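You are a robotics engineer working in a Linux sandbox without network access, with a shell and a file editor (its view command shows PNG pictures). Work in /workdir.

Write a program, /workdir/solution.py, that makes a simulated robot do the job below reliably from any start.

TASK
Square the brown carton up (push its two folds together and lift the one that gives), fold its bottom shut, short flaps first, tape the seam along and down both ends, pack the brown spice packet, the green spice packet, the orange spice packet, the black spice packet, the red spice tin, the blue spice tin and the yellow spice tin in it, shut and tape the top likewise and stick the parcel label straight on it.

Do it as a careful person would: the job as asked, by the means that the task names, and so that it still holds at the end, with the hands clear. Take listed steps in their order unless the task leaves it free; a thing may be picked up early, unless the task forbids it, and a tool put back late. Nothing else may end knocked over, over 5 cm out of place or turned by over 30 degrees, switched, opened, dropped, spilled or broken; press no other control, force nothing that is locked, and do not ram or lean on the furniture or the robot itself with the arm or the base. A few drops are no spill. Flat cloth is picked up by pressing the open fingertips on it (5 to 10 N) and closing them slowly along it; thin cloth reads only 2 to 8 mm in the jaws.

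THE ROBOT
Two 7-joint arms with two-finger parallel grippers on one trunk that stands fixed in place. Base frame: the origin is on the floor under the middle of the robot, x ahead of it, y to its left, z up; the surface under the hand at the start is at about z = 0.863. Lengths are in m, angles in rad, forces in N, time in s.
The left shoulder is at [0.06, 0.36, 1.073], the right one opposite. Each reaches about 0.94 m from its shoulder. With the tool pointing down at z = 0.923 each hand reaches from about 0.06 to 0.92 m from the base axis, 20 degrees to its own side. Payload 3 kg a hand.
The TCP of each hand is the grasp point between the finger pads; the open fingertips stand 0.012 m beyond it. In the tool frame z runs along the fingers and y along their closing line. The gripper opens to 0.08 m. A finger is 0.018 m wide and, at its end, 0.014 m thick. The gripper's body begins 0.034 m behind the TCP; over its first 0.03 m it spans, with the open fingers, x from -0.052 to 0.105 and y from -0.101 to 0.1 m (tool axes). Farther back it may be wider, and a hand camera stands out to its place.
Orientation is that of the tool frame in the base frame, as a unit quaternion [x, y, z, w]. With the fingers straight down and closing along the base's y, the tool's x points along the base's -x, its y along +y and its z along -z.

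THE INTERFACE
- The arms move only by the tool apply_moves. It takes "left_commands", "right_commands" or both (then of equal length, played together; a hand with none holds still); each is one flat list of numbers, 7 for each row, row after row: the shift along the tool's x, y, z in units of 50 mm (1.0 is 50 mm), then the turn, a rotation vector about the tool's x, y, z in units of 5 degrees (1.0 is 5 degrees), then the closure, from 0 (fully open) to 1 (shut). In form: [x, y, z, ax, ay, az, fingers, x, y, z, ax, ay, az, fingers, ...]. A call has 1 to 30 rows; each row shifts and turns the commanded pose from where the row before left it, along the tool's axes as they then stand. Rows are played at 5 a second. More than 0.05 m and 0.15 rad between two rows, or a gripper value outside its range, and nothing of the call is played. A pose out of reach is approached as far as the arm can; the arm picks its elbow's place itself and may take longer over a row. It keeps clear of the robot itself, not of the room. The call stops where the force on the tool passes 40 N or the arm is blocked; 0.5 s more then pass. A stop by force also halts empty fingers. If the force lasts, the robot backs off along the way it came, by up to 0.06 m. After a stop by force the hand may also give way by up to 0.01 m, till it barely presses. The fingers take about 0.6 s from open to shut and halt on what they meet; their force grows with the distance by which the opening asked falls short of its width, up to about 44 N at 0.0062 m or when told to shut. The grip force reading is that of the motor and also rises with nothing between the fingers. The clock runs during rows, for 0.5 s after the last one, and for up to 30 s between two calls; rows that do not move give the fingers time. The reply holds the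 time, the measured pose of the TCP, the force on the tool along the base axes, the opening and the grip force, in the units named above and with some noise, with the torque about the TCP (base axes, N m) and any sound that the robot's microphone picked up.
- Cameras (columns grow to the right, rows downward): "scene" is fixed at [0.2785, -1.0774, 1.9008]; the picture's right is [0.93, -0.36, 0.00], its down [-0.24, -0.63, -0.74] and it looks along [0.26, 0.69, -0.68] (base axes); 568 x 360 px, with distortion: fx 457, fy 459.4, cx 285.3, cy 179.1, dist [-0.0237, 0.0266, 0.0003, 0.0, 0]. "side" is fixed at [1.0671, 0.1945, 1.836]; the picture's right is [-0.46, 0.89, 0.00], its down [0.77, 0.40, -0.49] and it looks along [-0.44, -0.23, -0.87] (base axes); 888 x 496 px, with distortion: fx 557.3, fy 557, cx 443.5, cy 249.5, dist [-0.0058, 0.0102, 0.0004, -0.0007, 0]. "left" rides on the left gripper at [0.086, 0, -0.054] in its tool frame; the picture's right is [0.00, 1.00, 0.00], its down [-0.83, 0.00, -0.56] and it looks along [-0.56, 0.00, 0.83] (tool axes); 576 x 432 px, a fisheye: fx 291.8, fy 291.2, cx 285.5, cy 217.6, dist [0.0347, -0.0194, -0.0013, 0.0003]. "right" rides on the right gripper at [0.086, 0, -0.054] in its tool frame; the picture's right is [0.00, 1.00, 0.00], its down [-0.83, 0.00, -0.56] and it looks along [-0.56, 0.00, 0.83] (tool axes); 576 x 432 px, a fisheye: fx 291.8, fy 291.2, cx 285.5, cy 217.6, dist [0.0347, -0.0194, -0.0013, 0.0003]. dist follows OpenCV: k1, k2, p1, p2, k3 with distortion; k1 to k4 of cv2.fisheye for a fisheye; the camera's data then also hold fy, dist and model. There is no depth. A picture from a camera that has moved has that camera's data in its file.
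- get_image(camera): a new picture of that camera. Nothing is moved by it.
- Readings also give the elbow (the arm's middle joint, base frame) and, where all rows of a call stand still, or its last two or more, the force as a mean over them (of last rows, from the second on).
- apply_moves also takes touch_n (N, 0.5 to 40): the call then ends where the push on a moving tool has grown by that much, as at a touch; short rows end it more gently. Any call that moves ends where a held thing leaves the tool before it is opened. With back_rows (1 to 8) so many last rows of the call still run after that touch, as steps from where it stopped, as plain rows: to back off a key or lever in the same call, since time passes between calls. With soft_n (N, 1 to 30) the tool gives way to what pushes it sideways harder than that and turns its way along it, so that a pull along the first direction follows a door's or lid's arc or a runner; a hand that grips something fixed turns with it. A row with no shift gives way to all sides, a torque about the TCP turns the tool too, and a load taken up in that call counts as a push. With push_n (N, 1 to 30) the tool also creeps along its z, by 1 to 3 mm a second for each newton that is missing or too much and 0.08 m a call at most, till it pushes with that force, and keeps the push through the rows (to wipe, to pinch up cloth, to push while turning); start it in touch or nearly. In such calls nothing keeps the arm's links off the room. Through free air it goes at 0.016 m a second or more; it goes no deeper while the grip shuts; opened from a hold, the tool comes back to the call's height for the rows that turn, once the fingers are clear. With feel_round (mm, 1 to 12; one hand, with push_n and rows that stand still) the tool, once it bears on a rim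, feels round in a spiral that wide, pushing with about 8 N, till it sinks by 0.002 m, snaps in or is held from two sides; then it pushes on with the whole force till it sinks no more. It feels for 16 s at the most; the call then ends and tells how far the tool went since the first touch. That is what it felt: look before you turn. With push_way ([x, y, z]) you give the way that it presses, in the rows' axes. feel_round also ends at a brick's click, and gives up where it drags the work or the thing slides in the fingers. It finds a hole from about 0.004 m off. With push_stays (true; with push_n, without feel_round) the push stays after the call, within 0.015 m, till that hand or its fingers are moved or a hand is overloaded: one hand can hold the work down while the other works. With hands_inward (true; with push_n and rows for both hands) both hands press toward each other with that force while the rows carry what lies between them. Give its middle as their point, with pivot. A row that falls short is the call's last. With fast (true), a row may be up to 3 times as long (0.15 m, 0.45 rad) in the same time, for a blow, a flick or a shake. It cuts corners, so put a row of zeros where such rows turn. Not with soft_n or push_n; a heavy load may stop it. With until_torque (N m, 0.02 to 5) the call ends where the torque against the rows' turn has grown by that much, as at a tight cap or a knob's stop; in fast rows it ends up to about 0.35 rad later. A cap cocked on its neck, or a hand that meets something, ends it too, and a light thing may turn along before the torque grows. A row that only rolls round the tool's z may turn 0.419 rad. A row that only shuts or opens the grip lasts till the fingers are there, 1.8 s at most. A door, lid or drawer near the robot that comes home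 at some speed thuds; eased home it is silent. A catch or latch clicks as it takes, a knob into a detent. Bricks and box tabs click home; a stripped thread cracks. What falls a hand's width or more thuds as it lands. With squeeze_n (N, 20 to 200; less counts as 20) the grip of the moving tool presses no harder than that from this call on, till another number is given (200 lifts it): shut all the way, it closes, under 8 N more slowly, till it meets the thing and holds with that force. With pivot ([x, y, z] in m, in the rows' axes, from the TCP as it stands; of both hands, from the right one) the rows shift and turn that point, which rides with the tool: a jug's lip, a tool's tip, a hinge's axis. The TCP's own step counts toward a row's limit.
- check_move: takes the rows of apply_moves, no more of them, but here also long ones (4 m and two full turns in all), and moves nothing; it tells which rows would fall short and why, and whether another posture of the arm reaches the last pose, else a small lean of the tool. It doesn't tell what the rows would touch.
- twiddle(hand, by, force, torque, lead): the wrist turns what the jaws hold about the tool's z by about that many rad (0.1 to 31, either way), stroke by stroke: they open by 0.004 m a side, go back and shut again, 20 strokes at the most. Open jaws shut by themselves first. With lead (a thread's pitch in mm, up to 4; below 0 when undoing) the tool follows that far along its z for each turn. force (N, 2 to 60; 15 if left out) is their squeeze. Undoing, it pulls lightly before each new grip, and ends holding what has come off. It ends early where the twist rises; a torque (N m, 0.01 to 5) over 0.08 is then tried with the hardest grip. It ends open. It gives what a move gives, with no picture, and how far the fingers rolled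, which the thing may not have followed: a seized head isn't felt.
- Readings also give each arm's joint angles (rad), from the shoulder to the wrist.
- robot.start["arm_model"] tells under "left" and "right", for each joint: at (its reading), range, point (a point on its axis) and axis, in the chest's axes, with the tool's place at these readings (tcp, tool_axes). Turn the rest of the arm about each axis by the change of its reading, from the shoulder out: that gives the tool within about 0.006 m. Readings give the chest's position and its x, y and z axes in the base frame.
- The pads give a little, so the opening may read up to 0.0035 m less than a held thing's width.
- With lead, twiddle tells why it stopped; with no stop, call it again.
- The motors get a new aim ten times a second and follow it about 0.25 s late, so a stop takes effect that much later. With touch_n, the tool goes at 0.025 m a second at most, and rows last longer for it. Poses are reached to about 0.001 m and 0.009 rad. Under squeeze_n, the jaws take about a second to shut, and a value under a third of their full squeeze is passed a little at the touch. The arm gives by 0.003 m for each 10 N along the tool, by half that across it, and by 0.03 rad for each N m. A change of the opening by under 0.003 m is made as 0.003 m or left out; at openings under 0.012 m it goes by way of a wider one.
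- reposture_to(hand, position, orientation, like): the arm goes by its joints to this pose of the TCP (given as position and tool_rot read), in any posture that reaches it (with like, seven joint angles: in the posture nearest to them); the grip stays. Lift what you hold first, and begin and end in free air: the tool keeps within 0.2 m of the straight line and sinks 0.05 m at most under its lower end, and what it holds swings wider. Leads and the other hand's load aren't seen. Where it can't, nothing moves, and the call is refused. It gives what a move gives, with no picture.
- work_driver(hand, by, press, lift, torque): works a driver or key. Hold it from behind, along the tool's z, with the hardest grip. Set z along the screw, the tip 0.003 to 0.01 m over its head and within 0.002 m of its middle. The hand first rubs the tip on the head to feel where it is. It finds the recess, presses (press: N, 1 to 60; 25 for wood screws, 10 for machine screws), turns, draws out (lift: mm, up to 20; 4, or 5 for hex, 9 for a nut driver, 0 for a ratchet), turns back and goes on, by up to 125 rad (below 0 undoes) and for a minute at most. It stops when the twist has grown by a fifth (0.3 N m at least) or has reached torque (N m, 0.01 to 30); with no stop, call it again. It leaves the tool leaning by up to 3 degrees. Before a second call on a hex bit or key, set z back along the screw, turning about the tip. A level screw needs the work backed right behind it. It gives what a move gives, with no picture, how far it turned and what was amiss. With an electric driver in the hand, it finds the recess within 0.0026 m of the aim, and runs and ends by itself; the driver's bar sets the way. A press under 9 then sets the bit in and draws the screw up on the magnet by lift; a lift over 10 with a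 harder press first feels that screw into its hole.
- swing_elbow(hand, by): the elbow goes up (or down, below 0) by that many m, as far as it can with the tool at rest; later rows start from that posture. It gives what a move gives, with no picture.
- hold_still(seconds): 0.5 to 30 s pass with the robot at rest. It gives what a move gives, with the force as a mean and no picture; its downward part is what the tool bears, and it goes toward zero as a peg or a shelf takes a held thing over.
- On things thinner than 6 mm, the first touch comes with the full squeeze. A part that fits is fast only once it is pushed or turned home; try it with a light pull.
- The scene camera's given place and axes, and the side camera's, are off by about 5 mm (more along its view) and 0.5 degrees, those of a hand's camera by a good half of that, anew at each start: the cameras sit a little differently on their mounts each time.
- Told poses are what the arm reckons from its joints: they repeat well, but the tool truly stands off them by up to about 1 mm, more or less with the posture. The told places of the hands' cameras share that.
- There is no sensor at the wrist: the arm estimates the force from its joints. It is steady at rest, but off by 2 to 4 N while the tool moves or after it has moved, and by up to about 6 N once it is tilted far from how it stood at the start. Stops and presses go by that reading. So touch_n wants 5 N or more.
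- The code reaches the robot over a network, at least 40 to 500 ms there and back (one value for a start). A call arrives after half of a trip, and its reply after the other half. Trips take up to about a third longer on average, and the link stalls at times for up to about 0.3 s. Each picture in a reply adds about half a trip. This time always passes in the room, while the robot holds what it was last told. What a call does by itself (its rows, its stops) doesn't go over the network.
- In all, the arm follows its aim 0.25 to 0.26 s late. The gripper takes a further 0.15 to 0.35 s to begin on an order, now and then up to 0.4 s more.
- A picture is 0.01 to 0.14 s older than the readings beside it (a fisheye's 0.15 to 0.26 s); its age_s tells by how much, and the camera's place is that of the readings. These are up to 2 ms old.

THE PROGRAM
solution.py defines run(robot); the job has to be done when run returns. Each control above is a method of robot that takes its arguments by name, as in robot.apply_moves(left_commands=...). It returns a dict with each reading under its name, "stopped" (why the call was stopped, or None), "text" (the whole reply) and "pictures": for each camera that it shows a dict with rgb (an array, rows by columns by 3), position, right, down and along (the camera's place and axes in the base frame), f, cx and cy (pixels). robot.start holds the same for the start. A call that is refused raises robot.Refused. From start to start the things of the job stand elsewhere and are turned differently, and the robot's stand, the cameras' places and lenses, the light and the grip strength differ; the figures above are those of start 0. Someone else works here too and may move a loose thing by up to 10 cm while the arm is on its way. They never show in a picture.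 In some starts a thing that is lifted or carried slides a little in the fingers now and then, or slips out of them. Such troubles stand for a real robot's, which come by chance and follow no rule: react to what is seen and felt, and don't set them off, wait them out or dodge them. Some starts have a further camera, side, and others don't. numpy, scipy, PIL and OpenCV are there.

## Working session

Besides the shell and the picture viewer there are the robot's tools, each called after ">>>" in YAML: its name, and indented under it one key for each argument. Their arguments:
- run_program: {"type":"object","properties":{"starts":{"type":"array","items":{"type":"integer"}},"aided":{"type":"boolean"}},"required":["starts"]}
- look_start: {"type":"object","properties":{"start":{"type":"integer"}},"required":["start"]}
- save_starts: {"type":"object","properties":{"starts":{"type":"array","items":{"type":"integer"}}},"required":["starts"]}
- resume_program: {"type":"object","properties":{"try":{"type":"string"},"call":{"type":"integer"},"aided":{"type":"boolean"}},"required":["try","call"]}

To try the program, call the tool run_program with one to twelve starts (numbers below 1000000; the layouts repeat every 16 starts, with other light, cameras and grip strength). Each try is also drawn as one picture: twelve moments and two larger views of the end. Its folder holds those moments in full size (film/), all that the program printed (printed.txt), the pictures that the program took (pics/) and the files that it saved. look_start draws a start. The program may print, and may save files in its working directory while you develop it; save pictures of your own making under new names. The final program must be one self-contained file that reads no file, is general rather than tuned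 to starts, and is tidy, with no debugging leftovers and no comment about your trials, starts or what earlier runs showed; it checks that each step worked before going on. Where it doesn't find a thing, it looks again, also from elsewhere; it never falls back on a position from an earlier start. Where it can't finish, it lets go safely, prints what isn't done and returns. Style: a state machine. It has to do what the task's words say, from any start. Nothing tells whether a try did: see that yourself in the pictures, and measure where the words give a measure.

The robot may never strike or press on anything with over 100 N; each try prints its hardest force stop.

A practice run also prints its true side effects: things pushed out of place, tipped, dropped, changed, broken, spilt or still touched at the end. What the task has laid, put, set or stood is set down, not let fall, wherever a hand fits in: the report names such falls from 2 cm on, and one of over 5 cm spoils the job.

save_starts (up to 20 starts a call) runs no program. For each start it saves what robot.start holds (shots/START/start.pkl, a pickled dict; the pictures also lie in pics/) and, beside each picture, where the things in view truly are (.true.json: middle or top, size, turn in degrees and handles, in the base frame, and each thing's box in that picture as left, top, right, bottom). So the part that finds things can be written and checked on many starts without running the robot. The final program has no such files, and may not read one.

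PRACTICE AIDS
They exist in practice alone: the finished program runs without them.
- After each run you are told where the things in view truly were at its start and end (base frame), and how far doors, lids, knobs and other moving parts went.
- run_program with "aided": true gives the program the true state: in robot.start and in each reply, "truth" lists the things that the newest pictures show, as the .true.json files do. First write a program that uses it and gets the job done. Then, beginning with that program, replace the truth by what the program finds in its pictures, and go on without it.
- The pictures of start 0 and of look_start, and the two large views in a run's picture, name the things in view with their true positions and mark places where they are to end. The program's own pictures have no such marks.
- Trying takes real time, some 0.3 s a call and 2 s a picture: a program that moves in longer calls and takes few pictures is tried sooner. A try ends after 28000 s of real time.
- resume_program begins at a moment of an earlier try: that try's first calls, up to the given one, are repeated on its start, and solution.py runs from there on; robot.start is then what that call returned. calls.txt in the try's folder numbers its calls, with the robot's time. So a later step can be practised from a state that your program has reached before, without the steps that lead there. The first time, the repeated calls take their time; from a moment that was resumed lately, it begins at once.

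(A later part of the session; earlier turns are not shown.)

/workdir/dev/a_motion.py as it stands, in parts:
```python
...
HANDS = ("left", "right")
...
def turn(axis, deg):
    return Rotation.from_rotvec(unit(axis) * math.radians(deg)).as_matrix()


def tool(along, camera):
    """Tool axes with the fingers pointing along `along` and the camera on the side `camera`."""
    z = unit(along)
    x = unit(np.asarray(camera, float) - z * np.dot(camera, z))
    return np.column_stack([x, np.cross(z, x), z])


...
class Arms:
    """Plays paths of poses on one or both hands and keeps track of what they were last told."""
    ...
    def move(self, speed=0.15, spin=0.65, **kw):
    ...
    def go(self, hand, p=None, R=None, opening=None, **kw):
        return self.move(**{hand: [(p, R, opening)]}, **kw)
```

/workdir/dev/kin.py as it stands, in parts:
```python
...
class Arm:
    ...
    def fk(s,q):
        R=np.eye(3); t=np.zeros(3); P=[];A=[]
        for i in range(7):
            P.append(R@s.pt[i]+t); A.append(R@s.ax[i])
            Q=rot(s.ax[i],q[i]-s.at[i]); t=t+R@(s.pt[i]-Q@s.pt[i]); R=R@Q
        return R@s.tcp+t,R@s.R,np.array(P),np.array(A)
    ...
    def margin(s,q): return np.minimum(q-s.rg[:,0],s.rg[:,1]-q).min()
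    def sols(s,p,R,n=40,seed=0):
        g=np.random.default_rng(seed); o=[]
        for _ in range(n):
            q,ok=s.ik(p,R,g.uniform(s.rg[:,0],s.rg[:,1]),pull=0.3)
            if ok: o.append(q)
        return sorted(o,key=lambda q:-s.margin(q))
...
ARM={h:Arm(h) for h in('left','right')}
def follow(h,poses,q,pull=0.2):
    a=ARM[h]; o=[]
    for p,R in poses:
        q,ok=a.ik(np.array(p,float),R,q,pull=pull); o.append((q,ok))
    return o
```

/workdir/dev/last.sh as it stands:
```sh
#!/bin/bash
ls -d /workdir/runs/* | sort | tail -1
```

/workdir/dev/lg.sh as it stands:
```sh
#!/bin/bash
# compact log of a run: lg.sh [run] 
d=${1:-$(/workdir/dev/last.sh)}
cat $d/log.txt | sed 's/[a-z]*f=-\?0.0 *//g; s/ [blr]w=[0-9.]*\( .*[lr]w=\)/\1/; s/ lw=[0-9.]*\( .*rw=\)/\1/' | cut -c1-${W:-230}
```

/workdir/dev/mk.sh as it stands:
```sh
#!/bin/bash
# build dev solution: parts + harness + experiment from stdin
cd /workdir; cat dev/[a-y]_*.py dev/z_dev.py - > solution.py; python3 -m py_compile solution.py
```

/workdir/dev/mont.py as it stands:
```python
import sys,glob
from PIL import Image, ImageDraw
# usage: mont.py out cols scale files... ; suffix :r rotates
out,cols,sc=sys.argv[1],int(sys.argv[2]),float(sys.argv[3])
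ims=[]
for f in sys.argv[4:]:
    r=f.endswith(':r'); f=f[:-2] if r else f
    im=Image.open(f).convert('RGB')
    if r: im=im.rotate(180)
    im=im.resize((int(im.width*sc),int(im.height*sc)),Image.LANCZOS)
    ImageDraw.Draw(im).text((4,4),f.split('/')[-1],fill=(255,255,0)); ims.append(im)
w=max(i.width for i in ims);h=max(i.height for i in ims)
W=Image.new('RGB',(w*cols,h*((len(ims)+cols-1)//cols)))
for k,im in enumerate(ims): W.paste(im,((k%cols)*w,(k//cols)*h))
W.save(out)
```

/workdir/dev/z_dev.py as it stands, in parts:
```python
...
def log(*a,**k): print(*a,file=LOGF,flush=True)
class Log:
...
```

```bash
cd /workdir
dev/mk.sh <<'E'
def run(robot):
    r=Log(robot); a=Arms(r); T=0.863
    C=np.array([0.591,0.0,T]); e=turn(Z,-101)@X; b=np.cross(e,Z); ph=math.radians(76.2)
    w=e*math.cos(ph)+Z*math.sin(ph)
    pit=45
    d=-b*math.cos(math.radians(pit))-Z*math.sin(math.radians(pit))
    R=tool(d,Z)
    PL=C-0.1215*e+0.0035*Z+0.12*w+(0.1355-0.010)*b
    PR=PL+0.243*e
    J=lambda: log(a.last['left_joint angles'],a.last['right_joint angles'])
    a.go('left',a.aim['left'][0]+0.2*Z-0.02*e)
    a.move(left=[(PL+0.02*b+0.22*Z-0.05*e,tool(-Z,-e),0.08)],right=[(PR+0.02*b+0.22*Z+0.05*e,tool(-Z,e),0.08)])
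    a.move(left=[(PL+0.02*b+0.22*Z-0.03*e,tool(-Z,-b))],right=[(PR+0.02*b+0.22*Z+0.03*e,tool(-Z,-b))])
    a.move(left=[(PL+0.04*b+0.10*Z,R)],right=[(PR+0.04*b+0.10*Z,R)])
    J()
    a.move(left=[(PL+0.035*b+0.02*Z,R)],right=[(PR+0.035*b+0.02*Z,R)])
    J()
    r.get_image(camera='scene');r.get_image(camera='left')
    a.move(left=[(PL,R)],right=[(PR,R)],speed=0.08)
    J()
    # square while closing
    sh=-0.12*math.cos(ph)*e+0.12*(1-math.sin(ph))*Z
    a.move(left=[(PL,R,0.02),(PL+sh,R,0.008),(PL+sh,R,0.0),(PL+sh,R,0.0)],right=[(PR,R,0.02),(PR+sh,R,0.008),(PR+sh,R,0.0),(PR+sh,R,0.0)],speed=0.05)
    a.move(left=[(None,None)]*4,right=[(None,None)]*4)
    r.get_image(camera='scene');r.get_image(camera='left')
    M=C+0.089*Z
    rel={h:(a.aim[h][0]-M,a.aim[h][1]) for h in HANDS}
    M2=np.array([0.50,-0.03,T+0.1355+0.01])
    def at(m,Q): return {h:(m+Q@rel[h][0],Q@rel[h][1]) for h in HANDS}
    steps=[at(M+0.03*Z,np.eye(3))]
    for k in range(1,10):
        t=k/9; ang=90*t
        z=T+0.1355*math.sin(math.radians(ang))+0.089*math.cos(math.radians(ang))+0.025
        m=M+(M2-M)*t; m[2]=z
        steps.append(at(m,turn(Z,11*t)@turn(e,-ang)))
    for s in (steps[:1],steps[1:4],steps[4:7],steps[7:]):
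        a.move(**{h:[q[h] for q in s] for h in HANDS},speed=0.08,spin=0.4)
        J()
        r.get_image(camera='scene')
    a.move(**{h:[(a.aim[h][0]-0.022*Z,None)] for h in HANDS},speed=0.03)
    r.get_image(camera='scene');r.get_image(camera='left')
    for t in r.truth.values():
        if 'carton' in t['name']: log({k:v for k,v in t.items() if k not in('box','moves','shut_open')})
E
```

```text
(no output)
```

>>> resume_program:
  try: "runs/010_start12"
  call: 51
  aided: true

```text
start 12: the program ran to its end; ended at 137 s after 23 calls; force stops 0; side effects: parcel left bottom is still touched; parcel right bottom is still touched; picture: runs/012_start12/film.png
truly, at the start (base frame, m): brown carton middle [0.602, 0.064, 0.865], turned -101.0 degrees; spice packet middle [0.744, 0.444, 0.882], turned 120.0 degrees; brown carton inside top [0.558, 0.072, 0.951], turned -101.0 degrees; spice packet middle [0.47, 0.273, 0.882], turned -100.0 degrees; spice packet middle [0.468, 0.425, 0.882], turned 10.0 degrees; spice packet middle [0.712, 0.275, 0.882], turned -146.0 degrees; spice tin middle [0.392, 0.135, 0.882], turned -170.0 degrees; spice tin middle [0.362, 0.234, 0.882], turned -122.0 degrees; spice tin middle [0.604, 0.298, 0.882], turned -111.0 degrees; parcel label middle [0.671, -0.505, 0.938], turned -93.0 degrees; brown carton back top flap middle [0.663, -0.12, 0.875], turned to 0.0 degrees (shut 90.0, open 0.0); brown carton back wall middle [0.571, -0.103, 0.875], turned to 178.0 degrees (shut 90.0, open 0.0); brown carton right top flap middle [0.653, -0.154, 0.868], turned to -0.0 degrees (shut 90.0, open 0.0); brown carton front top flap middle [0.694, 0.047, 0.865], turned to 0.0 degrees (shut 90.0, open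 0.0); brown carton back bottom flap middle [0.479, -0.086, 0.875], turned to 0.0 degrees (shut 90.0, open 0.0); brown carton left top flap middle [0.697, 0.082, 0.872], turned to 0.0 degrees (shut 90.0, open 0.0)
truly, at the end (base frame, m): brown carton middle [0.413, -0.031, 1.001], turned -90.0 degrees; spice packet middle [0.744, 0.444, 0.882], turned 120.0 degrees; spice packet middle [0.47, 0.273, 0.882], turned -100.0 degrees; spice packet middle [0.468, 0.425, 0.882], turned 10.0 degrees; spice packet middle [0.712, 0.275, 0.882], turned -146.0 degrees; spice tin middle [0.392, 0.135, 0.882], turned -170.0 degrees; spice tin middle [0.362, 0.234, 0.882], turned -122.0 degrees; spice tin middle [0.604, 0.298, 0.882], turned -111.0 degrees; parcel label middle [0.671, -0.505, 0.938], turned -93.0 degrees; brown carton right bottom flap middle [0.5, -0.152, 1.092], turned to -0.5 degrees (shut 90.0, open 0.0); brown carton left bottom flap middle [0.5, 0.092, 1.089], turned to 0.9 degrees (shut 90.0, open 0.0); brown carton right wall middle [0.5, -0.153, 1.002], turned to 89.9 degrees (shut 90.0, open 0.0); brown carton left wall middle [0.5, 0.091, 0.999], turned to 89.9 degrees (shut 90.0, open 0.0); brown carton back bottom flap middle [0.586, -0.03, 1.095], turned to 0.1 degrees (shut 90.0, open 0.0); brown carton front bottom flap middle [0.413, -0.03, 1.095], turned to 1.0 degrees (shut 90.0, open 0.0); brown carton back wall middle [0.586, -0.031, 1.001], turned to 90.1 degrees (shut 90.0, open 0.0)
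truly, parts that move: brown carton back top flap turns from 90 (shut) to 0 (open) degrees: 0 at the start, 0 to 0.1 on the way, 0.1 at the end; brown carton back wall turns from 90 (shut) to 0 (open) degrees: 178 at the start, 89.9 to 178 on the way, 90.1 at the end; brown carton right top flap turns from 90 (shut) to 0 (open) degrees: -0 at the start, -0 to -0 on the way, -0 at the end; brown carton front top flap turns from 90 (shut) to 0 (open) degrees: 0 at the start, 0 to 0 on the way, 0 at the end; brown carton back bottom flap turns from 90 (shut) to 0 (open) degrees: 0 at the start, 0 to 0.1 on the way, 0.1 at the end; brown carton left top flap turns from 90 (shut) to 0 (open) degrees: 0 at the start, 0 to 0 on the way, 0 at the end; brown carton left wall turns from 90 (shut) to 0 (open) degrees: 76.2 at the start, 76.2 to 90.2 on the way, 89.9 at the end; brown carton left bottom flap turns from 90 (shut) to 0 (open) degrees: 0 at the start, 0 to 1.3 on the way, 0.9 at the end
```

```bash
cd /workdir; W=200 dev/lg.sh; d=$(dev/last.sh); python3 dev/mont.py v/a.png 3 1 $(ls $d/pics/*scene.png | tail -6)
```

```text
#1  t112 L(0.6294,0.1990,1.0964) F(0.1,-3.0,-2.1) o0.0500 C(0.591,0.000,0.865) y-101 t0 bbf=0.1 btf=0.1 rw=76.2  
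#2  t114 L(0.4758,0.1688,1.2029) F(-0.2,-1.2,-1.5) o0.0801 R(0.4108,-0.1681,1.2033) F(-1.1,3.0,-1.5) o0.0801 C(0.591,0.000,0.865) y-101 t0 bbf=0.1 btf=0.1 rw=76.2  
#3  t117 L(0.4725,0.1482,1.2031) F(0.0,-1.6,-1.5) o0.0801 R(0.4137,-0.1480,1.2032) F(-0.6,0.5,-1.4) o0.0801 C(0.591,0.000,0.865) y-101 t0 bbf=0.1 btf=0.1 rw=76.2  
#4  t119 L(0.4464,0.1224,1.0835) F(0.3,-0.2,0.1) o0.0801 R(0.4008,-0.1152,1.0829) F(-0.5,1.6,0.1) o0.0801 C(0.591,0.000,0.865) y-101 t0 bbf=0.1 fbf=0.1 rw=76.2  
[0.03, -0.595, 0.576, 2.852, -0.117, 0.077, -2.573] [0.342, -0.632, 0.408, 2.777, -0.731, 0.569, -1.658]
#5  t120 L(0.4508,0.1224,1.0037) F(0.4,-1.4,0.1) o0.0801 R(0.4053,-0.1159,1.0032) F(0.2,1.7,-0.5) o0.0801 C(0.591,0.000,0.865) y-101 t0 bbf=0.1 fbf=0.1 rw=76.2  
[-0.405, -0.476, 1.016, 2.897, -0.173, -0.213, -2.436] [0.093, -0.485, 0.62, 2.81, -1.004, 0.391, -1.339]
#6 img scene C(0.591,0.000,0.865) y-101 t0 bbf=0.1 fbf=0.1 rw=76.2
#7 img left C(0.591,0.000,0.865) y-101 t0 bbf=0.1 fbf=0.1 rw=76.2
#8  t122 L(0.4855,0.1147,0.9832) F(0.6,-1.0,1.2) o0.0801 R(0.4399,-0.1231,0.9832) F(0.3,1.6,-1.7) o0.0801 C(0.591,0.000,0.865) y-101 t0 bbf=0.1 fbf=0.1 rw=76.2  
[-0.787, -0.419, 1.353, 2.798, -0.178, -0.29, -2.44] [-0.087, -0.346, 0.696, 2.724, -1.241, 0.353, -1.183]
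#9  t125 L(0.4908,0.1433,0.9863) F(0.4,-0.4,0.5) o0.0032 R(0.4452,-0.0953,0.9865) F(0.0,1.9,-0.5) o0.0032 C(0.592,0.000,0.865) y-102 t0 bbf=0.1 fbf=1.0 lbf=1.2 rbf=-0.7 rw=89.8  
#10  t126 L(0.4908,0.1433,0.9863) F(0.3,-0.5,0.7) o0.0032 R(0.4452,-0.0953,0.9865) F(0.0,1.7,-0.7) o0.0032 C(0.592,0.000,0.865) y-102 t0 bbf=0.1 fbf=1.0 lbf=1.2 rbf=-0.7 rw=89.9  
#11 img scene C(0.592,0.000,0.865) y-102 t0 bbf=0.1 fbf=1.0 lbf=1.2 rbf=-0.7 rw=89.9
#12 img left C(0.592,0.000,0.865) y-102 t0 bbf=0.1 fbf=1.0 lbf=1.2 rbf=-0.7 rw=89.9
#13  t128 L(0.4913,0.1436,1.0168) F(0.7,1.4,-0.1) o0.0032 R(0.4452,-0.0947,1.0162) F(-0.2,0.8,-1.6) o0.0032 C(0.592,0.000,0.894) y-102 t0 bbf=0.1 fbf=1.0 lbf=1.2 rbf=-0.6 rw=90.1  
[-0.482, -0.384, 0.937, 2.819, -0.295, -0.209, -2.478] [0.012, -0.36, 0.661, 2.667, -1.031, 0.431, -1.36]
#14 img scene C(0.592,0.000,0.894) y-102 t0 bbf=0.1 fbf=1.0 lbf=1.2 rbf=-0.6 rw=90.1
#15  t130 L(0.4859,0.1226,1.1263) F(-0.2,-0.7,-1.3) o0.0032 R(0.4545,-0.1185,1.1255) F(-0.1,-0.4,-0.1) o0.0032 C(0.518,-0.005,0.957) y-98 t30 bbf=0.1 fbf=1.0 lbf=1.2 rbf=-0.9 rw=90.2  
[0.176, -0.363, 0.333, 2.361, 0.028, 0.885, -2.78] [0.468, -0.405, 0.124, 2.407, -0.148, 0.942, -2.353]
#16 img scene C(0.519,-0.005,0.957) y-98 t30 bbf=0.1 fbf=1.0 lbf=1.2 rbf=-0.9 rw=90.1
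#17  t132 L(0.5053,0.1036,1.1761) F(-1.3,0.0,-3.0) o0.0032 R(0.4905,-0.1391,1.1752) F(-0.5,0.4,-3.0) o0.0032 C(0.456,-0.015,1.005) y-94 t60 bbf=0.1 fbf=1.0 lbf=1.2 rbf=-0.8 rw=89.9  
[0.169, 0.007, 0.312, 1.754, 0.099, 1.621, -2.731] [0.466, -0.098, -0.042, 1.88, 0.119, 1.588, -2.665]
#18 img scene C(0.456,-0.015,1.005) y-94 t60 bbf=0.1 fbf=1.0 lbf=1.2 rbf=-0.8 rw=89.9
#19  t135 L(0.5334,0.0917,1.1499) F(-1.1,-1.3,-2.6) o0.0032 R(0.5342,-0.1515,1.1491) F(-2.2,0.7,-1.3) o0.0032 C(0.413,-0.030,1.022) y-90 t90 bbf=0.1 fbf=1.0 lbf=1.3 rbf=-0.9 rw=89.8  
[0.168, 0.485, 0.309, 1.227, 0.23, 2.142, -2.592] [0.365, 0.391, -0.079, 1.339, 0.276, 2.155, -2.798]
#20 img scene C(0.413,-0.030,1.022) y-90 t90 bbf=0.1 fbf=1.0 lbf=1.3 rbf=-0.8 rw=89.8
#21  t136 L(0.5339,0.0913,1.1288) F(-1.7,-2.1,1.7) o0.0032 R(0.5347,-0.1517,1.1272) F(-1.3,0.1,0.7) o0.0032 C(0.413,-0.031,1.001) y-90 t90 bbf=0.1 fbf=1.0 lbf=1.0 rbf=-0.5 rw=89.8  
#22 img scene C(0.413,-0.031,1.001) y-90 t90 bbf=0.1 fbf=1.0 lbf=1.0 rbf=-0.5 rw=89.8
#23 img left C(0.413,-0.031,1.001) y-90 t90 bbf=0.1 fbf=1.0 lbf=1.0 rbf=-0.5 rw=89.8
{'name': 'brown carton', 'centre': [0.413, -0.031, 1.001], 'size': [0.24, 0.101, 0.004], 'yaw': -90.0, 'tilt': 90, 'foot_top_z': [0.949, 1.053]}
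{'name': 'brown carton left wall', 'centre': [0.499, 0.091, 0.999], 'axis': [0.0, 0.01, 1.0], 'pivot': [0.584, 0.089, 0.999], 'now': 89.8}
{'name': 'brown carton left top flap', 'centre': [0.698, 0.083, 0.95], 'handles': [[0.732, 0.077, 0.95]], 'axis': [0.04, 0.23, -0.97], 'pivot': [0.655, 0.091, 0.95], 'now': 0.0}
{'name': 'brown carton left bottom flap', 'centre': [0.499, 0.091, 1.089], 'handles': [[0.527, 0.091, 1.124]], 'axis': [1.0, 0.0, 0.0], 'pivot': [0.499, 0.092, 1.046], 'now': 1.0}
{'name': 'brown carton back wall', 'centre': [0.587, -0.03, 1.023], 'axis': [0.0, 0.01, 1.0], 'pivot': [0.585, -0.15, 1.024], 'now': 90.2}
{'name': 'brown carton back top flap', 'centre': [0.675, -0.057, 1.034], 'handles': [[0.71, -0.063, 1.033]], 'axis': [0.18, 0.98, 0.0], 'pivot': [0.633, -0.049, 1.034], 'now': 0.1}
{'name': 'brown carton back bottom flap', 'centre': [0.586, -0.03, 1.095], 'handles': [[0.586, -0.068, 1.13]], 'axis': [0.0, -1.0, 0.01], 'pivot': [0.586, -0.03, 1.051], 'now': 0.1}
{'name': 'brown carton right wall', 'centre': [0.5, -0.153, 1.002], 'axis': [0.0, 0.01, 1.0], 'pivot': [0.415, -0.151, 1.002], 'now': 89.8}
{'name': 'brown carton right bottom flap', 'centre': [0.5, -0.152, 1.092], 'handles': [[0.472, -0.152, 1.127]], 'axis': [-1.0, 0.0, 0.0], 'pivot': [0.5, -0.152, 1.049], 'now': -0.5}
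{'name': 'brown carton front bottom flap', 'centre': [0.413, -0.03, 1.095], 'handles': [[0.414, 0.01, 1.129]], 'axis': [0.0, 1.0, -0.01], 'pivot': [0.413, -0.03, 1.051], 'now': 1.0}
{'name': 'brown carton inside', 'top': [0.499, -0.03, 1.045], 'size': [0.228, 0.158], 'yaw': -90.0}
```

View /workdir/v/a.png

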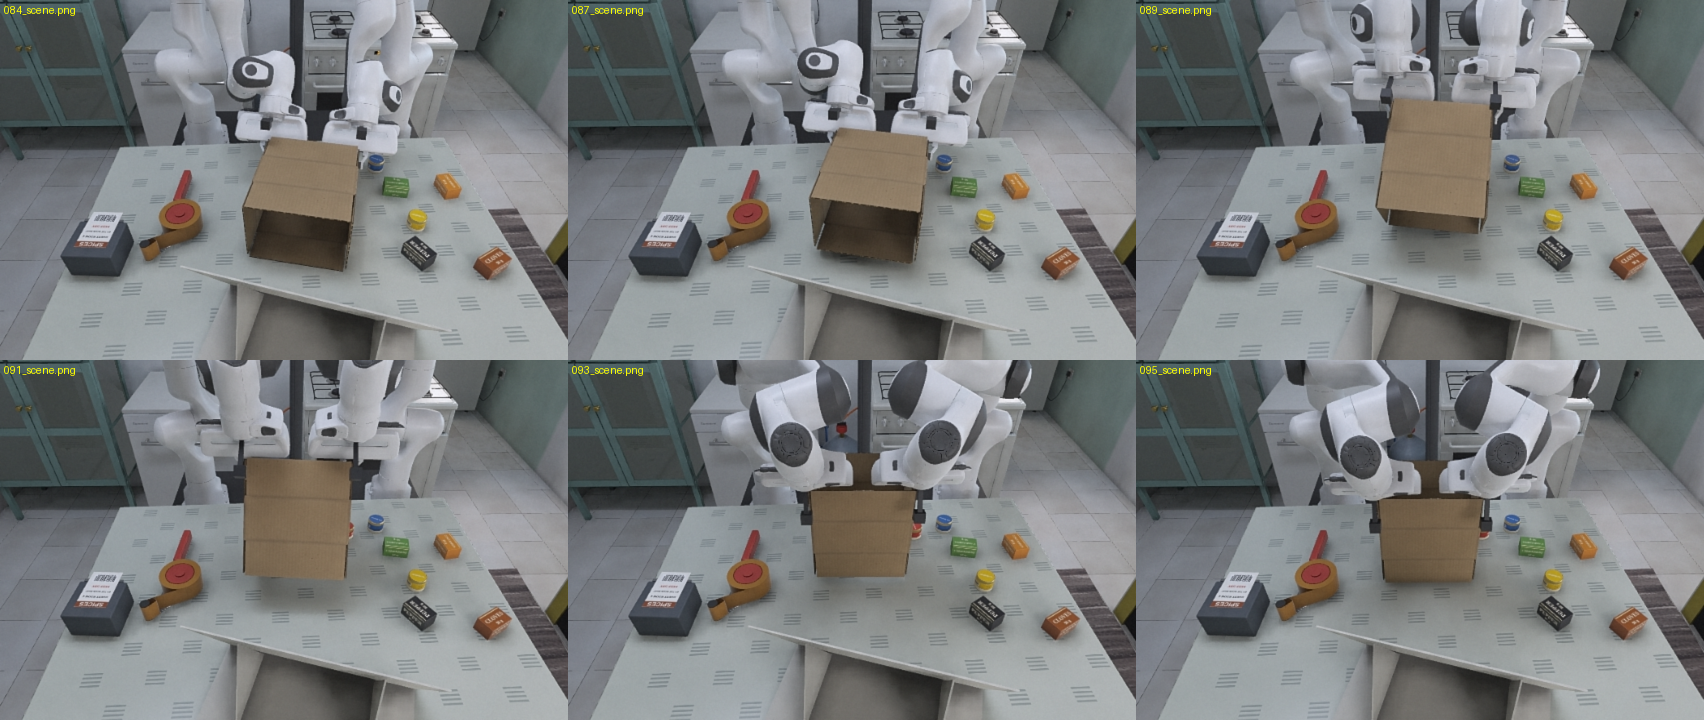

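```bash
cd /workdir; tail -1 runs/012_start12/calls.txt
dev/mk.sh <<'E'
def run(robot):
    r=Log(robot); a=Arms(r); T=0.863
    M=np.array([0.5,-0.0305,T]); e=-Y; n=X
    H=1.047
    J=lambda: log(a.last['left_joint angles'],a.last['right_joint angles'])
    def dump():
        r.get_image(camera='scene')
        for t in r.now:
            if 'carton' in t['name']: log('   ',{k:v for k,v in t.items() if k not in('box','moves','shut_open','size')})
    a.move(**{h:[(None,None,0.06)]*2 for h in HANDS})
    a.move(**{h:[(a.aim[h][0]+0.03*Z+0.02*X,None)] for h in HANDS})
    dump()
    S={'left':-1,'right':1}
    R=tool(-Z,X)
    def P(h,u,z): # inner finger's outer lower corner at u inside the wall, z above hinge
        return M+S[h]*e*(0.12-u+0.054)+(H+z+0.012-T)*Z
    a.move(**{h:[(P(h,-0.04,0.12),R,0.08),(P(h,-0.03,0.05),R)] for h in HANDS})
    for u,z in((0.0,0.05),(0.02,0.048),(0.04,0.035),(0.05,0.015),(0.05,0.003)):
        a.move(**{h:[(P(h,u,z),R)] for h in HANDS},speed=0.06); r.get_image(camera='scene')
    a.move(**{h:[(P(h,0.04,0.07),R)] for h in HANDS},speed=0.06); r.get_image(camera='scene')
    for u,z in((0.05,0.003),(0.05,-0.015),(0.045,-0.03)):
        a.move(**{h:[(P(h,u,z),R)] for h in HANDS},speed=0.06); r.get_image(camera='scene')
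    a.move(**{h:[(P(h,0.05,0.0),R),(P(h,0.04,0.06),R)] for h in HANDS},speed=0.06); r.get_image(camera='scene')
    for u,z in((0.05,-0.0),(0.045,-0.036),(0.035,-0.036),(0.03,-0.036)):
        a.move(**{h:[(P(h,u,z),R)] for h in HANDS},speed=0.04,touch_n=10); r.get_image(camera='scene')
    a.move(**{h:[(P(h,0.05,-0.03),R),(P(h,0.04,0.06),R)] for h in HANDS},speed=0.06); dump()
    r.get_image(camera='left')
E
```

```text
74 136.6 s get_image
```

>>> resume_program:
  try: "runs/012_start12"
  call: 74
  aided: true

```text
start 12: the program ran to its end; ended at 167 s after 35 calls; force stops 2, the hardest at 55 N; side effects: none; picture: runs/013_start12/film.png
truly, at the start (base frame, m): brown carton middle [0.602, 0.064, 0.865], turned -101.0 degrees; spice packet middle [0.744, 0.444, 0.882], turned 120.0 degrees; brown carton inside top [0.558, 0.072, 0.951], turned -101.0 degrees; spice packet middle [0.47, 0.273, 0.882], turned -100.0 degrees; spice packet middle [0.468, 0.425, 0.882], turned 10.0 degrees; spice packet middle [0.712, 0.275, 0.882], turned -146.0 degrees; spice tin middle [0.392, 0.135, 0.882], turned -170.0 degrees; spice tin middle [0.362, 0.234, 0.882], turned -122.0 degrees; spice tin middle [0.604, 0.298, 0.882], turned -111.0 degrees; parcel label middle [0.671, -0.505, 0.938], turned -93.0 degrees; brown carton back top flap middle [0.663, -0.12, 0.875], turned to 0.0 degrees (shut 90.0, open 0.0); brown carton back wall middle [0.571, -0.103, 0.875], turned to 178.0 degrees (shut 90.0, open 0.0); brown carton right top flap middle [0.653, -0.154, 0.868], turned to -0.0 degrees (shut 90.0, open 0.0); brown carton front top flap middle [0.694, 0.047, 0.865], turned to 0.0 degrees (shut 90.0, open 0.0); brown carton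 back bottom flap middle [0.479, -0.086, 0.875], turned to 0.0 degrees (shut 90.0, open 0.0); brown carton left top flap middle [0.697, 0.082, 0.872], turned to 0.0 degrees (shut 90.0, open 0.0)
truly, at the end (base frame, m): brown carton middle [0.441, -0.036, 0.999], turned -90.0 degrees; spice packet middle [0.744, 0.444, 0.882], turned 120.0 degrees; brown carton inside top [0.527, -0.037, 1.044], turned -90.0 degrees; spice packet middle [0.47, 0.273, 0.882], turned -100.0 degrees; spice packet middle [0.468, 0.425, 0.882], turned 10.0 degrees; spice packet middle [0.712, 0.275, 0.882], turned -146.0 degrees; spice tin middle [0.392, 0.135, 0.882], turned -170.0 degrees; spice tin middle [0.362, 0.234, 0.882], turned -122.0 degrees; spice tin middle [0.604, 0.298, 0.882], turned -111.0 degrees; parcel label middle [0.671, -0.505, 0.938], turned -93.0 degrees; brown carton right bottom flap middle [0.529, -0.12, 1.055], turned to 78.4 degrees (shut 90.0, open 0.0); brown carton left bottom flap middle [0.526, 0.039, 1.046], turned to 90.5 degrees (shut 90.0, open 0.0); brown carton right wall middle [0.527, -0.162, 0.999], turned to 87.7 degrees (shut 90.0, open 0.0); brown carton left wall middle [0.528, 0.082, 0.999], turned to 87.7 degrees (shut 90.0, open 0.0); brown carton front bottom flap middle [0.44, -0.036, 1.093], turned to -1.4 degrees (shut 90.0, open 0.0); brown carton back bottom flap middle [0.615, -0.044, 1.093], turned to -1.0 degrees (shut 90.0, open 0.0)
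truly, parts that move: brown carton back top flap turns from 90 (shut) to 0 (open) degrees: 0 at the start, 0 to 0.1 on the way, 0.1 at the end; brown carton back wall turns from 90 (shut) to 0 (open) degrees: 178 at the start, 89.9 to 178 on the way, 89.9 at the end; brown carton right top flap turns from 90 (shut) to 0 (open) degrees: -0 at the start, -0 to -0 on the way, -0 at the end; brown carton front top flap turns from 90 (shut) to 0 (open) degrees: 0 at the start, 0 to 0 on the way, 0 at the end; brown carton back bottom flap turns from 90 (shut) to 0 (open) degrees: 0 at the start, -3.5 to 4 on the way, -1 at the end; brown carton left top flap turns from 90 (shut) to 0 (open) degrees: 0 at the start, 0 to 0 on the way, 0 at the end; brown carton left wall turns from 90 (shut) to 0 (open) degrees: 76.2 at the start, 76.2 to 90.4 on the way, 87.7 at the end; brown carton left bottom flap turns from 90 (shut) to 0 (open) degrees: 0 at the start, 0 to 166.1 on the way, 90.5 at the end
```

```bash
cd /workdir; W=200 dev/lg.sh | grep -v 'img scene'; d=$(dev/last.sh); python3 dev/mont.py v/a.png 3 1 $(ls $d/pics/*scene.png | tail -15 | sed -n '1p;5p;7p;10p;14p;15p')
```

```text
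#1  t139 L(0.5347,0.0914,1.1290) F(-1.4,-2.1,-1.7) o0.0605 R(0.5346,-0.1507,1.1272) F(-2.0,1.3,-1.4) o0.0602 C(0.414,-0.030,0.999) y-90 t90 bbf=0.1 fbf=1.0 lbf=0.3 rbf=-0.3 rw=89.6  
#2  t140 L(0.5542,0.0913,1.1577) F(-1.1,-1.4,-1.3) o0.0605 R(0.5545,-0.1510,1.1561) F(-2.6,1.0,-1.1) o0.0602 C(0.414,-0.030,0.999) y-90 t90 bbf=0.1 fbf=1.0 lbf=0.3 rbf=-0.3 rw=89.6  
    {'name': 'brown carton', 'centre': [0.414, -0.03, 0.999], 'yaw': -90.0, 'tilt': 90, 'foot_top_z': [0.949, 1.05]}
    {'name': 'brown carton inside', 'top': [0.501, -0.029, 1.044], 'yaw': -90.0}
    {'name': 'brown carton right bottom flap', 'centre': [0.501, -0.152, 1.089], 'handles': [[0.474, -0.152, 1.124]], 'axis': [-1.0, 0.0, 0.0], 'pivot': [0.501, -0.152, 1.046], 'now': -0.3}
    {'name': 'brown carton left bottom flap', 'centre': [0.5, 0.092, 1.089], 'handles': [[0.527, 0.091, 1.124]], 'axis': [1.0, 0.0, 0.0], 'pivot': [0.5, 0.092, 1.046], 'now': 0.3}
    {'name': 'brown carton back bottom flap', 'centre': [0.588, -0.03, 1.093], 'handles': [[0.588, -0.069, 1.128]], 'axis': [0.01, -1.0, 0.0], 'pivot': [0.588, -0.03, 1.05], 'now': 0.1}
    {'name': 'brown carton right wall', 'centre': [0.502, -0.152, 0.999], 'axis': [0.0, 0.0, 1.0], 'pivot': [0.416, -0.15, 0.999], 'now': 89.6}
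    {'name': 'brown carton left wall', 'centre': [0.5, 0.092, 0.999], 'axis': [0.0, 0.0, 1.0], 'pivot': [0.585, 0.09, 0.999], 'now': 89.6}
    {'name': 'brown carton front bottom flap', 'centre': [0.415, -0.03, 1.093], 'handles': [[0.415, 0.009, 1.128]], 'axis': [-0.01, 1.0, 0.0], 'pivot': [0.414, -0.03, 1.05], 'now': 1.0}
#4  t142 L(0.5000,0.1733,1.1079) F(-1.9,-1.3,-0.7) o0.0801 R(0.4996,-0.2345,1.1091) F(-0.6,1.1,-1.3) o0.0801 C(0.414,-0.030,0.999) y-90 t90 lbf=0.3 rbf=-0.3 rw=89.6  
#5  t144 L(0.5008,0.1442,1.1075) F(-1.3,2.4,-2.5) o0.0794 R(0.4999,-0.2041,1.1087) F(-1.7,0.3,-1.2) o0.0794 C(0.414,-0.029,1.000) y-90 t90 bbf=0.1 fbf=1.0 lbf=9.7 rbf=9.8 rw=89.1  
#7  t145 L(0.5008,0.1263,1.1054) F(-0.9,7.2,-3.1) o0.0791 R(0.5009,-0.1865,1.1063) F(-1.2,-5.8,-1.5) o0.0791 C(0.414,-0.030,1.002) y-90 t90 bbf=0.1 fbf=1.0 lbf=23.9 rbf=25.6 rw=89.0  
#9  t146 L(0.5006,0.1055,1.0929) F(-0.4,6.0,0.3) o0.0791 R(0.5002,-0.1658,1.0940) F(-1.7,-4.8,0.9) o0.0791 C(0.414,-0.033,0.999) y-90 t90 bbf=0.1 fbf=1.0 lbf=48.8 rbf=52.4 rw=89.2  
#11  t147 L(0.5009,0.0946,1.0749) F(1.6,4.9,2.0) o0.0791 R(0.5016,-0.1560,1.0791) F(0.9,-4.2,9.4) o0.0794 C(0.415,-0.033,0.999) y-90 t90 bbf=2.1 fbf=1.0 lbf=72.3 rbf=69.8 rw=89.0  
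#13  t148 L(0.5011,0.0934,1.0645) F(1.7,1.4,4.5) o0.0801 R(0.5024,-0.1542,1.0746) F(-0.4,-2.9,20.6) o0.0798 C(0.416,-0.031,0.999) y-90 t90 bbf=3.6 fbf=1.0 lbf=84.0 rbf=73.7 rw=88.6  
#15  t150 L(0.5009,0.1043,1.1275) F(-0.5,-0.2,-2.2) o0.0801 R(0.5001,-0.1639,1.1289) F(-1.4,2.6,-1.3) o0.0801 C(0.413,-0.026,0.999) y-89 t90 bbf=1.4 fbf=1.0 lbf=41.0 rbf=36.3 rw=88.7  
#17  t152 L(0.5028,0.0939,1.0728) F(0.1,2.0,19.5) o0.0801 R(0.5019,-0.1544,1.0757) F(-2.1,-3.1,26.7) o0.0791 C(0.415,-0.027,0.999) y-90 t90 bbf=4.0 fbf=1.0 lbf=76.2 rbf=68.9 rw=88.9  
#19  t153 L(0.5079,0.0937,1.0722) F(-0.7,-1.4,7.7) o0.0801 R(0.5061,-0.1534,1.0746) F(1.6,3.1,1.1) o0.0801 C(0.420,-0.031,0.999) y-89 t90 bbf=2.2 fbf=1.0 lbf=75.8 rbf=72.7 rw=89.9 STOP:stopped in row 
#21  t154 L(0.5090,0.0937,1.0705) F(-1.3,-0.4,9.5) o0.0801 R(0.5030,-0.1562,1.0527) F(1.3,3.0,1.1) o0.0801 C(0.420,-0.034,0.999) y-88 t90 bbf=0.1 lbf=77.2 rbf=99.7 rw=90.4 STOP:stopped in row 4 (left 
#23  t156 L(0.5000,0.1035,1.1154) F(-0.6,-0.8,-0.9) o0.0801 R(0.4992,-0.1644,1.1171) F(-0.8,1.6,-0.5) o0.0801 C(0.415,-0.036,0.999) y-87 t90 bbf=-1.4 fbf=0.6 lbf=42.3 rbf=59.8 rw=87.4  
#25  t159 L(0.4987,0.0950,1.0732) F(-1.3,-2.2,3.2) o0.0801 R(0.4991,-0.1564,1.0726) F(-1.9,1.9,1.8) o0.0801 C(0.418,-0.037,0.999) y-86 t90 bbf=-3.5 fbf=-1.5 lbf=73.5 rbf=77.4 rw=87.3 STOP:stopped in r
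#27  t161 L(0.4996,0.0962,1.0694) F(-0.1,-2.1,0.7) o0.0798 R(0.4994,-0.1572,1.0661) F(-1.9,-0.9,1.9) o0.0801 C(0.422,-0.040,0.999) y-85 t90 fbf=-1.4 lbf=77.2 rbf=83.9 rw=87.6 STOP:stopped in row 3 (le
#29  t163 L(0.4987,0.1091,1.0238) F(-1.1,-3.6,3.9) o0.0801 R(0.4991,-0.1694,1.0242) F(0.3,2.9,3.6) o0.0801 C(0.422,-0.041,0.999) y-85 t90 lbf=158.4 rbf=142.3 rw=87.7  
#31  t164 L(0.4987,0.1138,1.0220) F(-0.4,-5.2,-1.1) o0.0801 R(0.4986,-0.1736,1.0215) F(-1.5,5.5,0.4) o0.0801 C(0.422,-0.041,0.999) y-85 t90 lbf=166.0 rbf=148.3 rw=87.8  
#33  t167 L(0.4987,0.1034,1.1181) F(-1.6,-1.9,-2.5) o0.0801 R(0.5000,-0.1646,1.1186) F(-1.6,2.6,-2.1) o0.0801 C(0.441,-0.036,0.999) y-90 t90 bbf=-1.0 fbf=-1.4 lbf=90.5 rbf=78.4 rw=87.7  
    {'name': 'brown carton', 'centre': [0.441, -0.036, 0.999], 'yaw': -90.0, 'tilt': 90, 'foot_top_z': [0.949, 1.05]}
    {'name': 'brown carton inside', 'top': [0.527, -0.037, 1.044], 'yaw': -90.0}
    {'name': 'brown carton right bottom flap', 'centre': [0.529, -0.12, 1.055], 'handles': [[0.503, -0.084, 1.062]], 'axis': [-1.0, 0.05, 0.0], 'pivot': [0.527, -0.162, 1.046], 'now': 78.4}
    {'name': 'brown carton left bottom flap', 'centre': [0.526, 0.039, 1.046], 'handles': [[0.552, 0.003, 1.046]], 'axis': [1.0, -0.05, 0.0], 'pivot': [0.528, 0.082, 1.046], 'now': 90.5}
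    {'name': 'brown carton right wall', 'centre': [0.527, -0.162, 0.999], 'axis': [0.0, 0.0, 1.0], 'pivot': [0.442, -0.156, 0.999], 'now': 87.7}
    {'name': 'brown carton left wall', 'centre': [0.528, 0.082, 0.999], 'axis': [0.0, 0.0, 1.0], 'pivot': [0.613, 0.076, 0.999], 'now': 87.7}
    {'name': 'brown carton front bottom flap', 'centre': [0.44, -0.036, 1.093], 'handles': [[0.439, 0.003, 1.128]], 'axis': [0.01, 1.0, 0.0], 'pivot': [0.441, -0.036, 1.05], 'now': -1.4}
    {'name': 'brown carton back bottom flap', 'centre': [0.615, -0.044, 1.093], 'handles': [[0.615, -0.083, 1.128]], 'axis': [-0.01, -1.0, 0.0], 'pivot': [0.614, -0.044, 1.05], 'now': -1.0}
#35 img left C(0.441,-0.036,0.999) y-90 t90 bbf=-1.0 fbf=-1.4 lbf=90.5 rbf=78.4 rw=87.7
```

View /workdir/v/a.png

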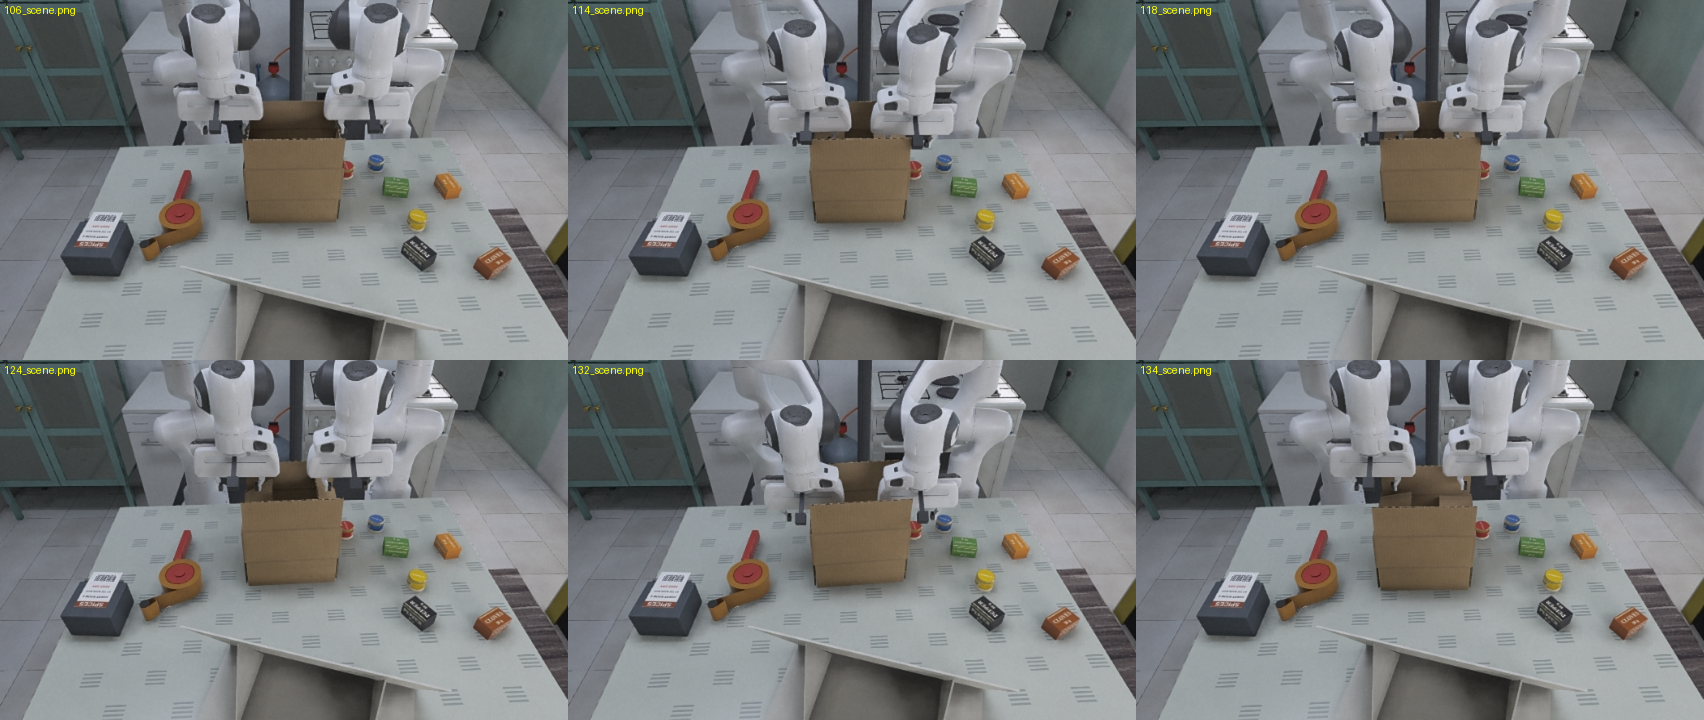

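```bash
cd /workdir
cat > /tmp/s1.py <<'E'
import sys; sys.path.insert(0,'/workdir/dev')
from kin import *; from a_motion import *
import itertools
T=0.863
def gun(P,d,th):
    t=math.radians(th); ex=-Z*math.cos(t)-d*math.sin(t); ey=-d*math.cos(t)+Z*math.sin(t)
    G=np.column_stack([ex,ey,np.cross(ex,ey)]); return P-G@[0.2355,-0.032,0],G
def hand(P,d,th,psi,cam,gx=0.04):
    o,G=gun(P,d,th); s=math.radians(psi)
    return o+G@[gx,0,0],G@tool([math.sin(s),0,-math.cos(s)],[cam,0,cam*math.tan(s)])
def path(c,az,top,psi,cam):
    d=turn(Z,az)@X; c=np.r_[c,top]
    K=[(-0.135,-0.06,-35),(-0.135,0.0,-30),(-0.10,0.012,-25),(-0.03,0.012,-20),(0.04,0.012,0),(0.10,0.012,25),(0.135,0,50),(0.135,-0.06,55),(0.135,-0.06,35)]
    return [hand(c+d*u+Z*z,d,th,psi,cam) for u,z,th in K]
def best(h,P):
    a=ARM[h]; S=a.sols(*P[3],n=10); res=[]
    seen=[]
    for q in S:
        if any(np.abs(q-s).max()<0.8 for s in seen): continue
        seen.append(q)
        o=follow(h,P[3::-1],q)[::-1]+follow(h,P[4:],q)
        if all(ok for _,ok in o):
            W=[a.fk(q)[2] for q,_ in o]
            res.append((min(a.margin(q) for q,_ in o),min(w[4][0] for w in W),[q for q,_ in o]))
    return max(res,key=lambda r:r[0]) if res else None
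if __name__=='__main__':
  h=sys.argv[1]
  for az in (60,90,120,150,180,210,240,270,300,330,0,30):
    for psi in (-20,0,35):
        o=[]
        for c in ((0.5,0.0),(0.58,0.0),(0.5,-0.08),(0.5,0.1)):
            m=[]
            for top in (T+0.19,T+0.108):
                r=best(h,path(c,az,top,psi,-1)); m.append('  -  ' if r is None else '%.2f/%+.1f'%(r[0],r[2][3][4]))
                if r is None: break
            o.append(' '.join(m).ljust(20))
        if any('/' in x for x in o): print(h,az,psi,'|'.join(o),flush=True)
E
(timeout 560 python3 /tmp/s1.py left > /tmp/l.txt &) ; timeout 560 python3 /tmp/s1.py right; sleep 5; cat /tmp/l.txt
```

```text
right 60 -20 0.13/-2.0 0.16/-1.6 |0.28/-1.7 0.30/-1.8 |  -                 |  -                 
right 90 -20 0.14/-2.2 0.12/-2.2 |0.32/-2.3 0.27/-2.4 |0.08/-2.4 0.05/-2.4 |0.29/-2.0 0.27/-2.1 
right 90 0 0.15/-2.1 0.08/-2.2 |0.07/-2.3 0.00/-2.4 |  -                 |0.31/-1.9 0.25/-2.0 
right 90 35 0.28/-1.7 0.34/-1.5 |  -                 |0.30/-1.2 0.33/-1.5 |  -                 
right 120 0 0.22/+2.6   -       |0.15/+2.7   -       |0.11/+2.5   -       |0.04/+2.8   -       
right 120 35 0.59/-1.0 0.49/-0.6 |0.66/-0.4 0.54/-0.4 |0.55/-0.2 0.45/-0.8 |0.58/-0.7 0.56/-1.8 
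right 150 -20   -                 |0.07/+2.6 0.06/+2.7 |  -                 |  -                 
right 150 0 0.02/-2.1   -       |  -                 |  -                 |0.05/-2.3   -       
right 150 35 0.29/-0.6 0.22/-0.7 |0.24/-1.0 0.15/-1.0 |0.25/-0.7 0.28/+1.8 |0.36/-0.4 0.25/-1.2 
right 180 -20 0.03/+2.4 0.03/+2.4 |0.23/+2.4 0.28/+2.5 |  -                 |0.27/+2.5 0.26/+2.5 
right 180 0   -                 |  -                 |  -                 |0.16/+2.2 0.18/+2.3 
right 210 -20 0.06/+2.3 0.13/+2.3 |  -                 |0.13/+2.2 0.33/+1.3 |  -                 
right 300 -20   -                 |  -                 |0.04/-1.5   -       |  -                 
right 30 -20   -                 |  -                 |0.45/-1.4 0.47/-1.3 |  -                 
left 60 0 0.20/+2.5 0.01/+2.8 |0.19/+2.6   -       |  -                 |0.14/+2.6   -       
left 60 35 0.52/-1.1 0.46/-0.2 |0.51/-1.1 0.39/-1.3 |0.56/-1.1 0.37/-2.1 |0.44/-0.3 0.32/-0.2 
left 90 -20 0.24/-2.1 0.15/-2.0 |0.40/-2.0 0.36/-2.0 |0.29/-1.8 0.27/-1.8 |0.10/-2.2 0.12/-2.1 
left 90 0 0.15/-1.8 0.07/-1.7 |0.06/-1.9 0.00/-1.6 |0.28/-1.4 0.25/-1.5 |  -                 
left 90 35 0.32/-1.3 0.31/-1.1 |0.52/-0.7 0.33/-1.1 |  -                 |0.30/-1.2 0.30/-1.2 
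left 120 -20 0.20/-1.5 0.22/-1.5 |  -                 |  -                 |  -                 
left 150 -20   -                 |  -                 |  -                 |0.44/-1.7 0.43/-1.6 
left 240 -20   -                 |  -                 |  -                 |0.05/-1.2   -       
left 300 -20   -                 |  -                 |  -                 |0.00/-1.2   -       
left 0 -20 0.00/+2.4 0.01/+2.4 |  -                 |0.07/+2.5 0.16/+2.5 |  -                 
left 0 0 0.00/-1.4   -       |  -                 |  -                 |  -                 
left 30 0 0.03/-2.6   -       |  -                 |0.08/-2.7   -       |  -                 
left 30 35 0.29/-1.0 0.21/-0.3 |0.28/-0.9 0.19/-1.4 |0.33/-0.9 0.21/-1.9 |0.25/-1.1 0.19/-1.8 
```

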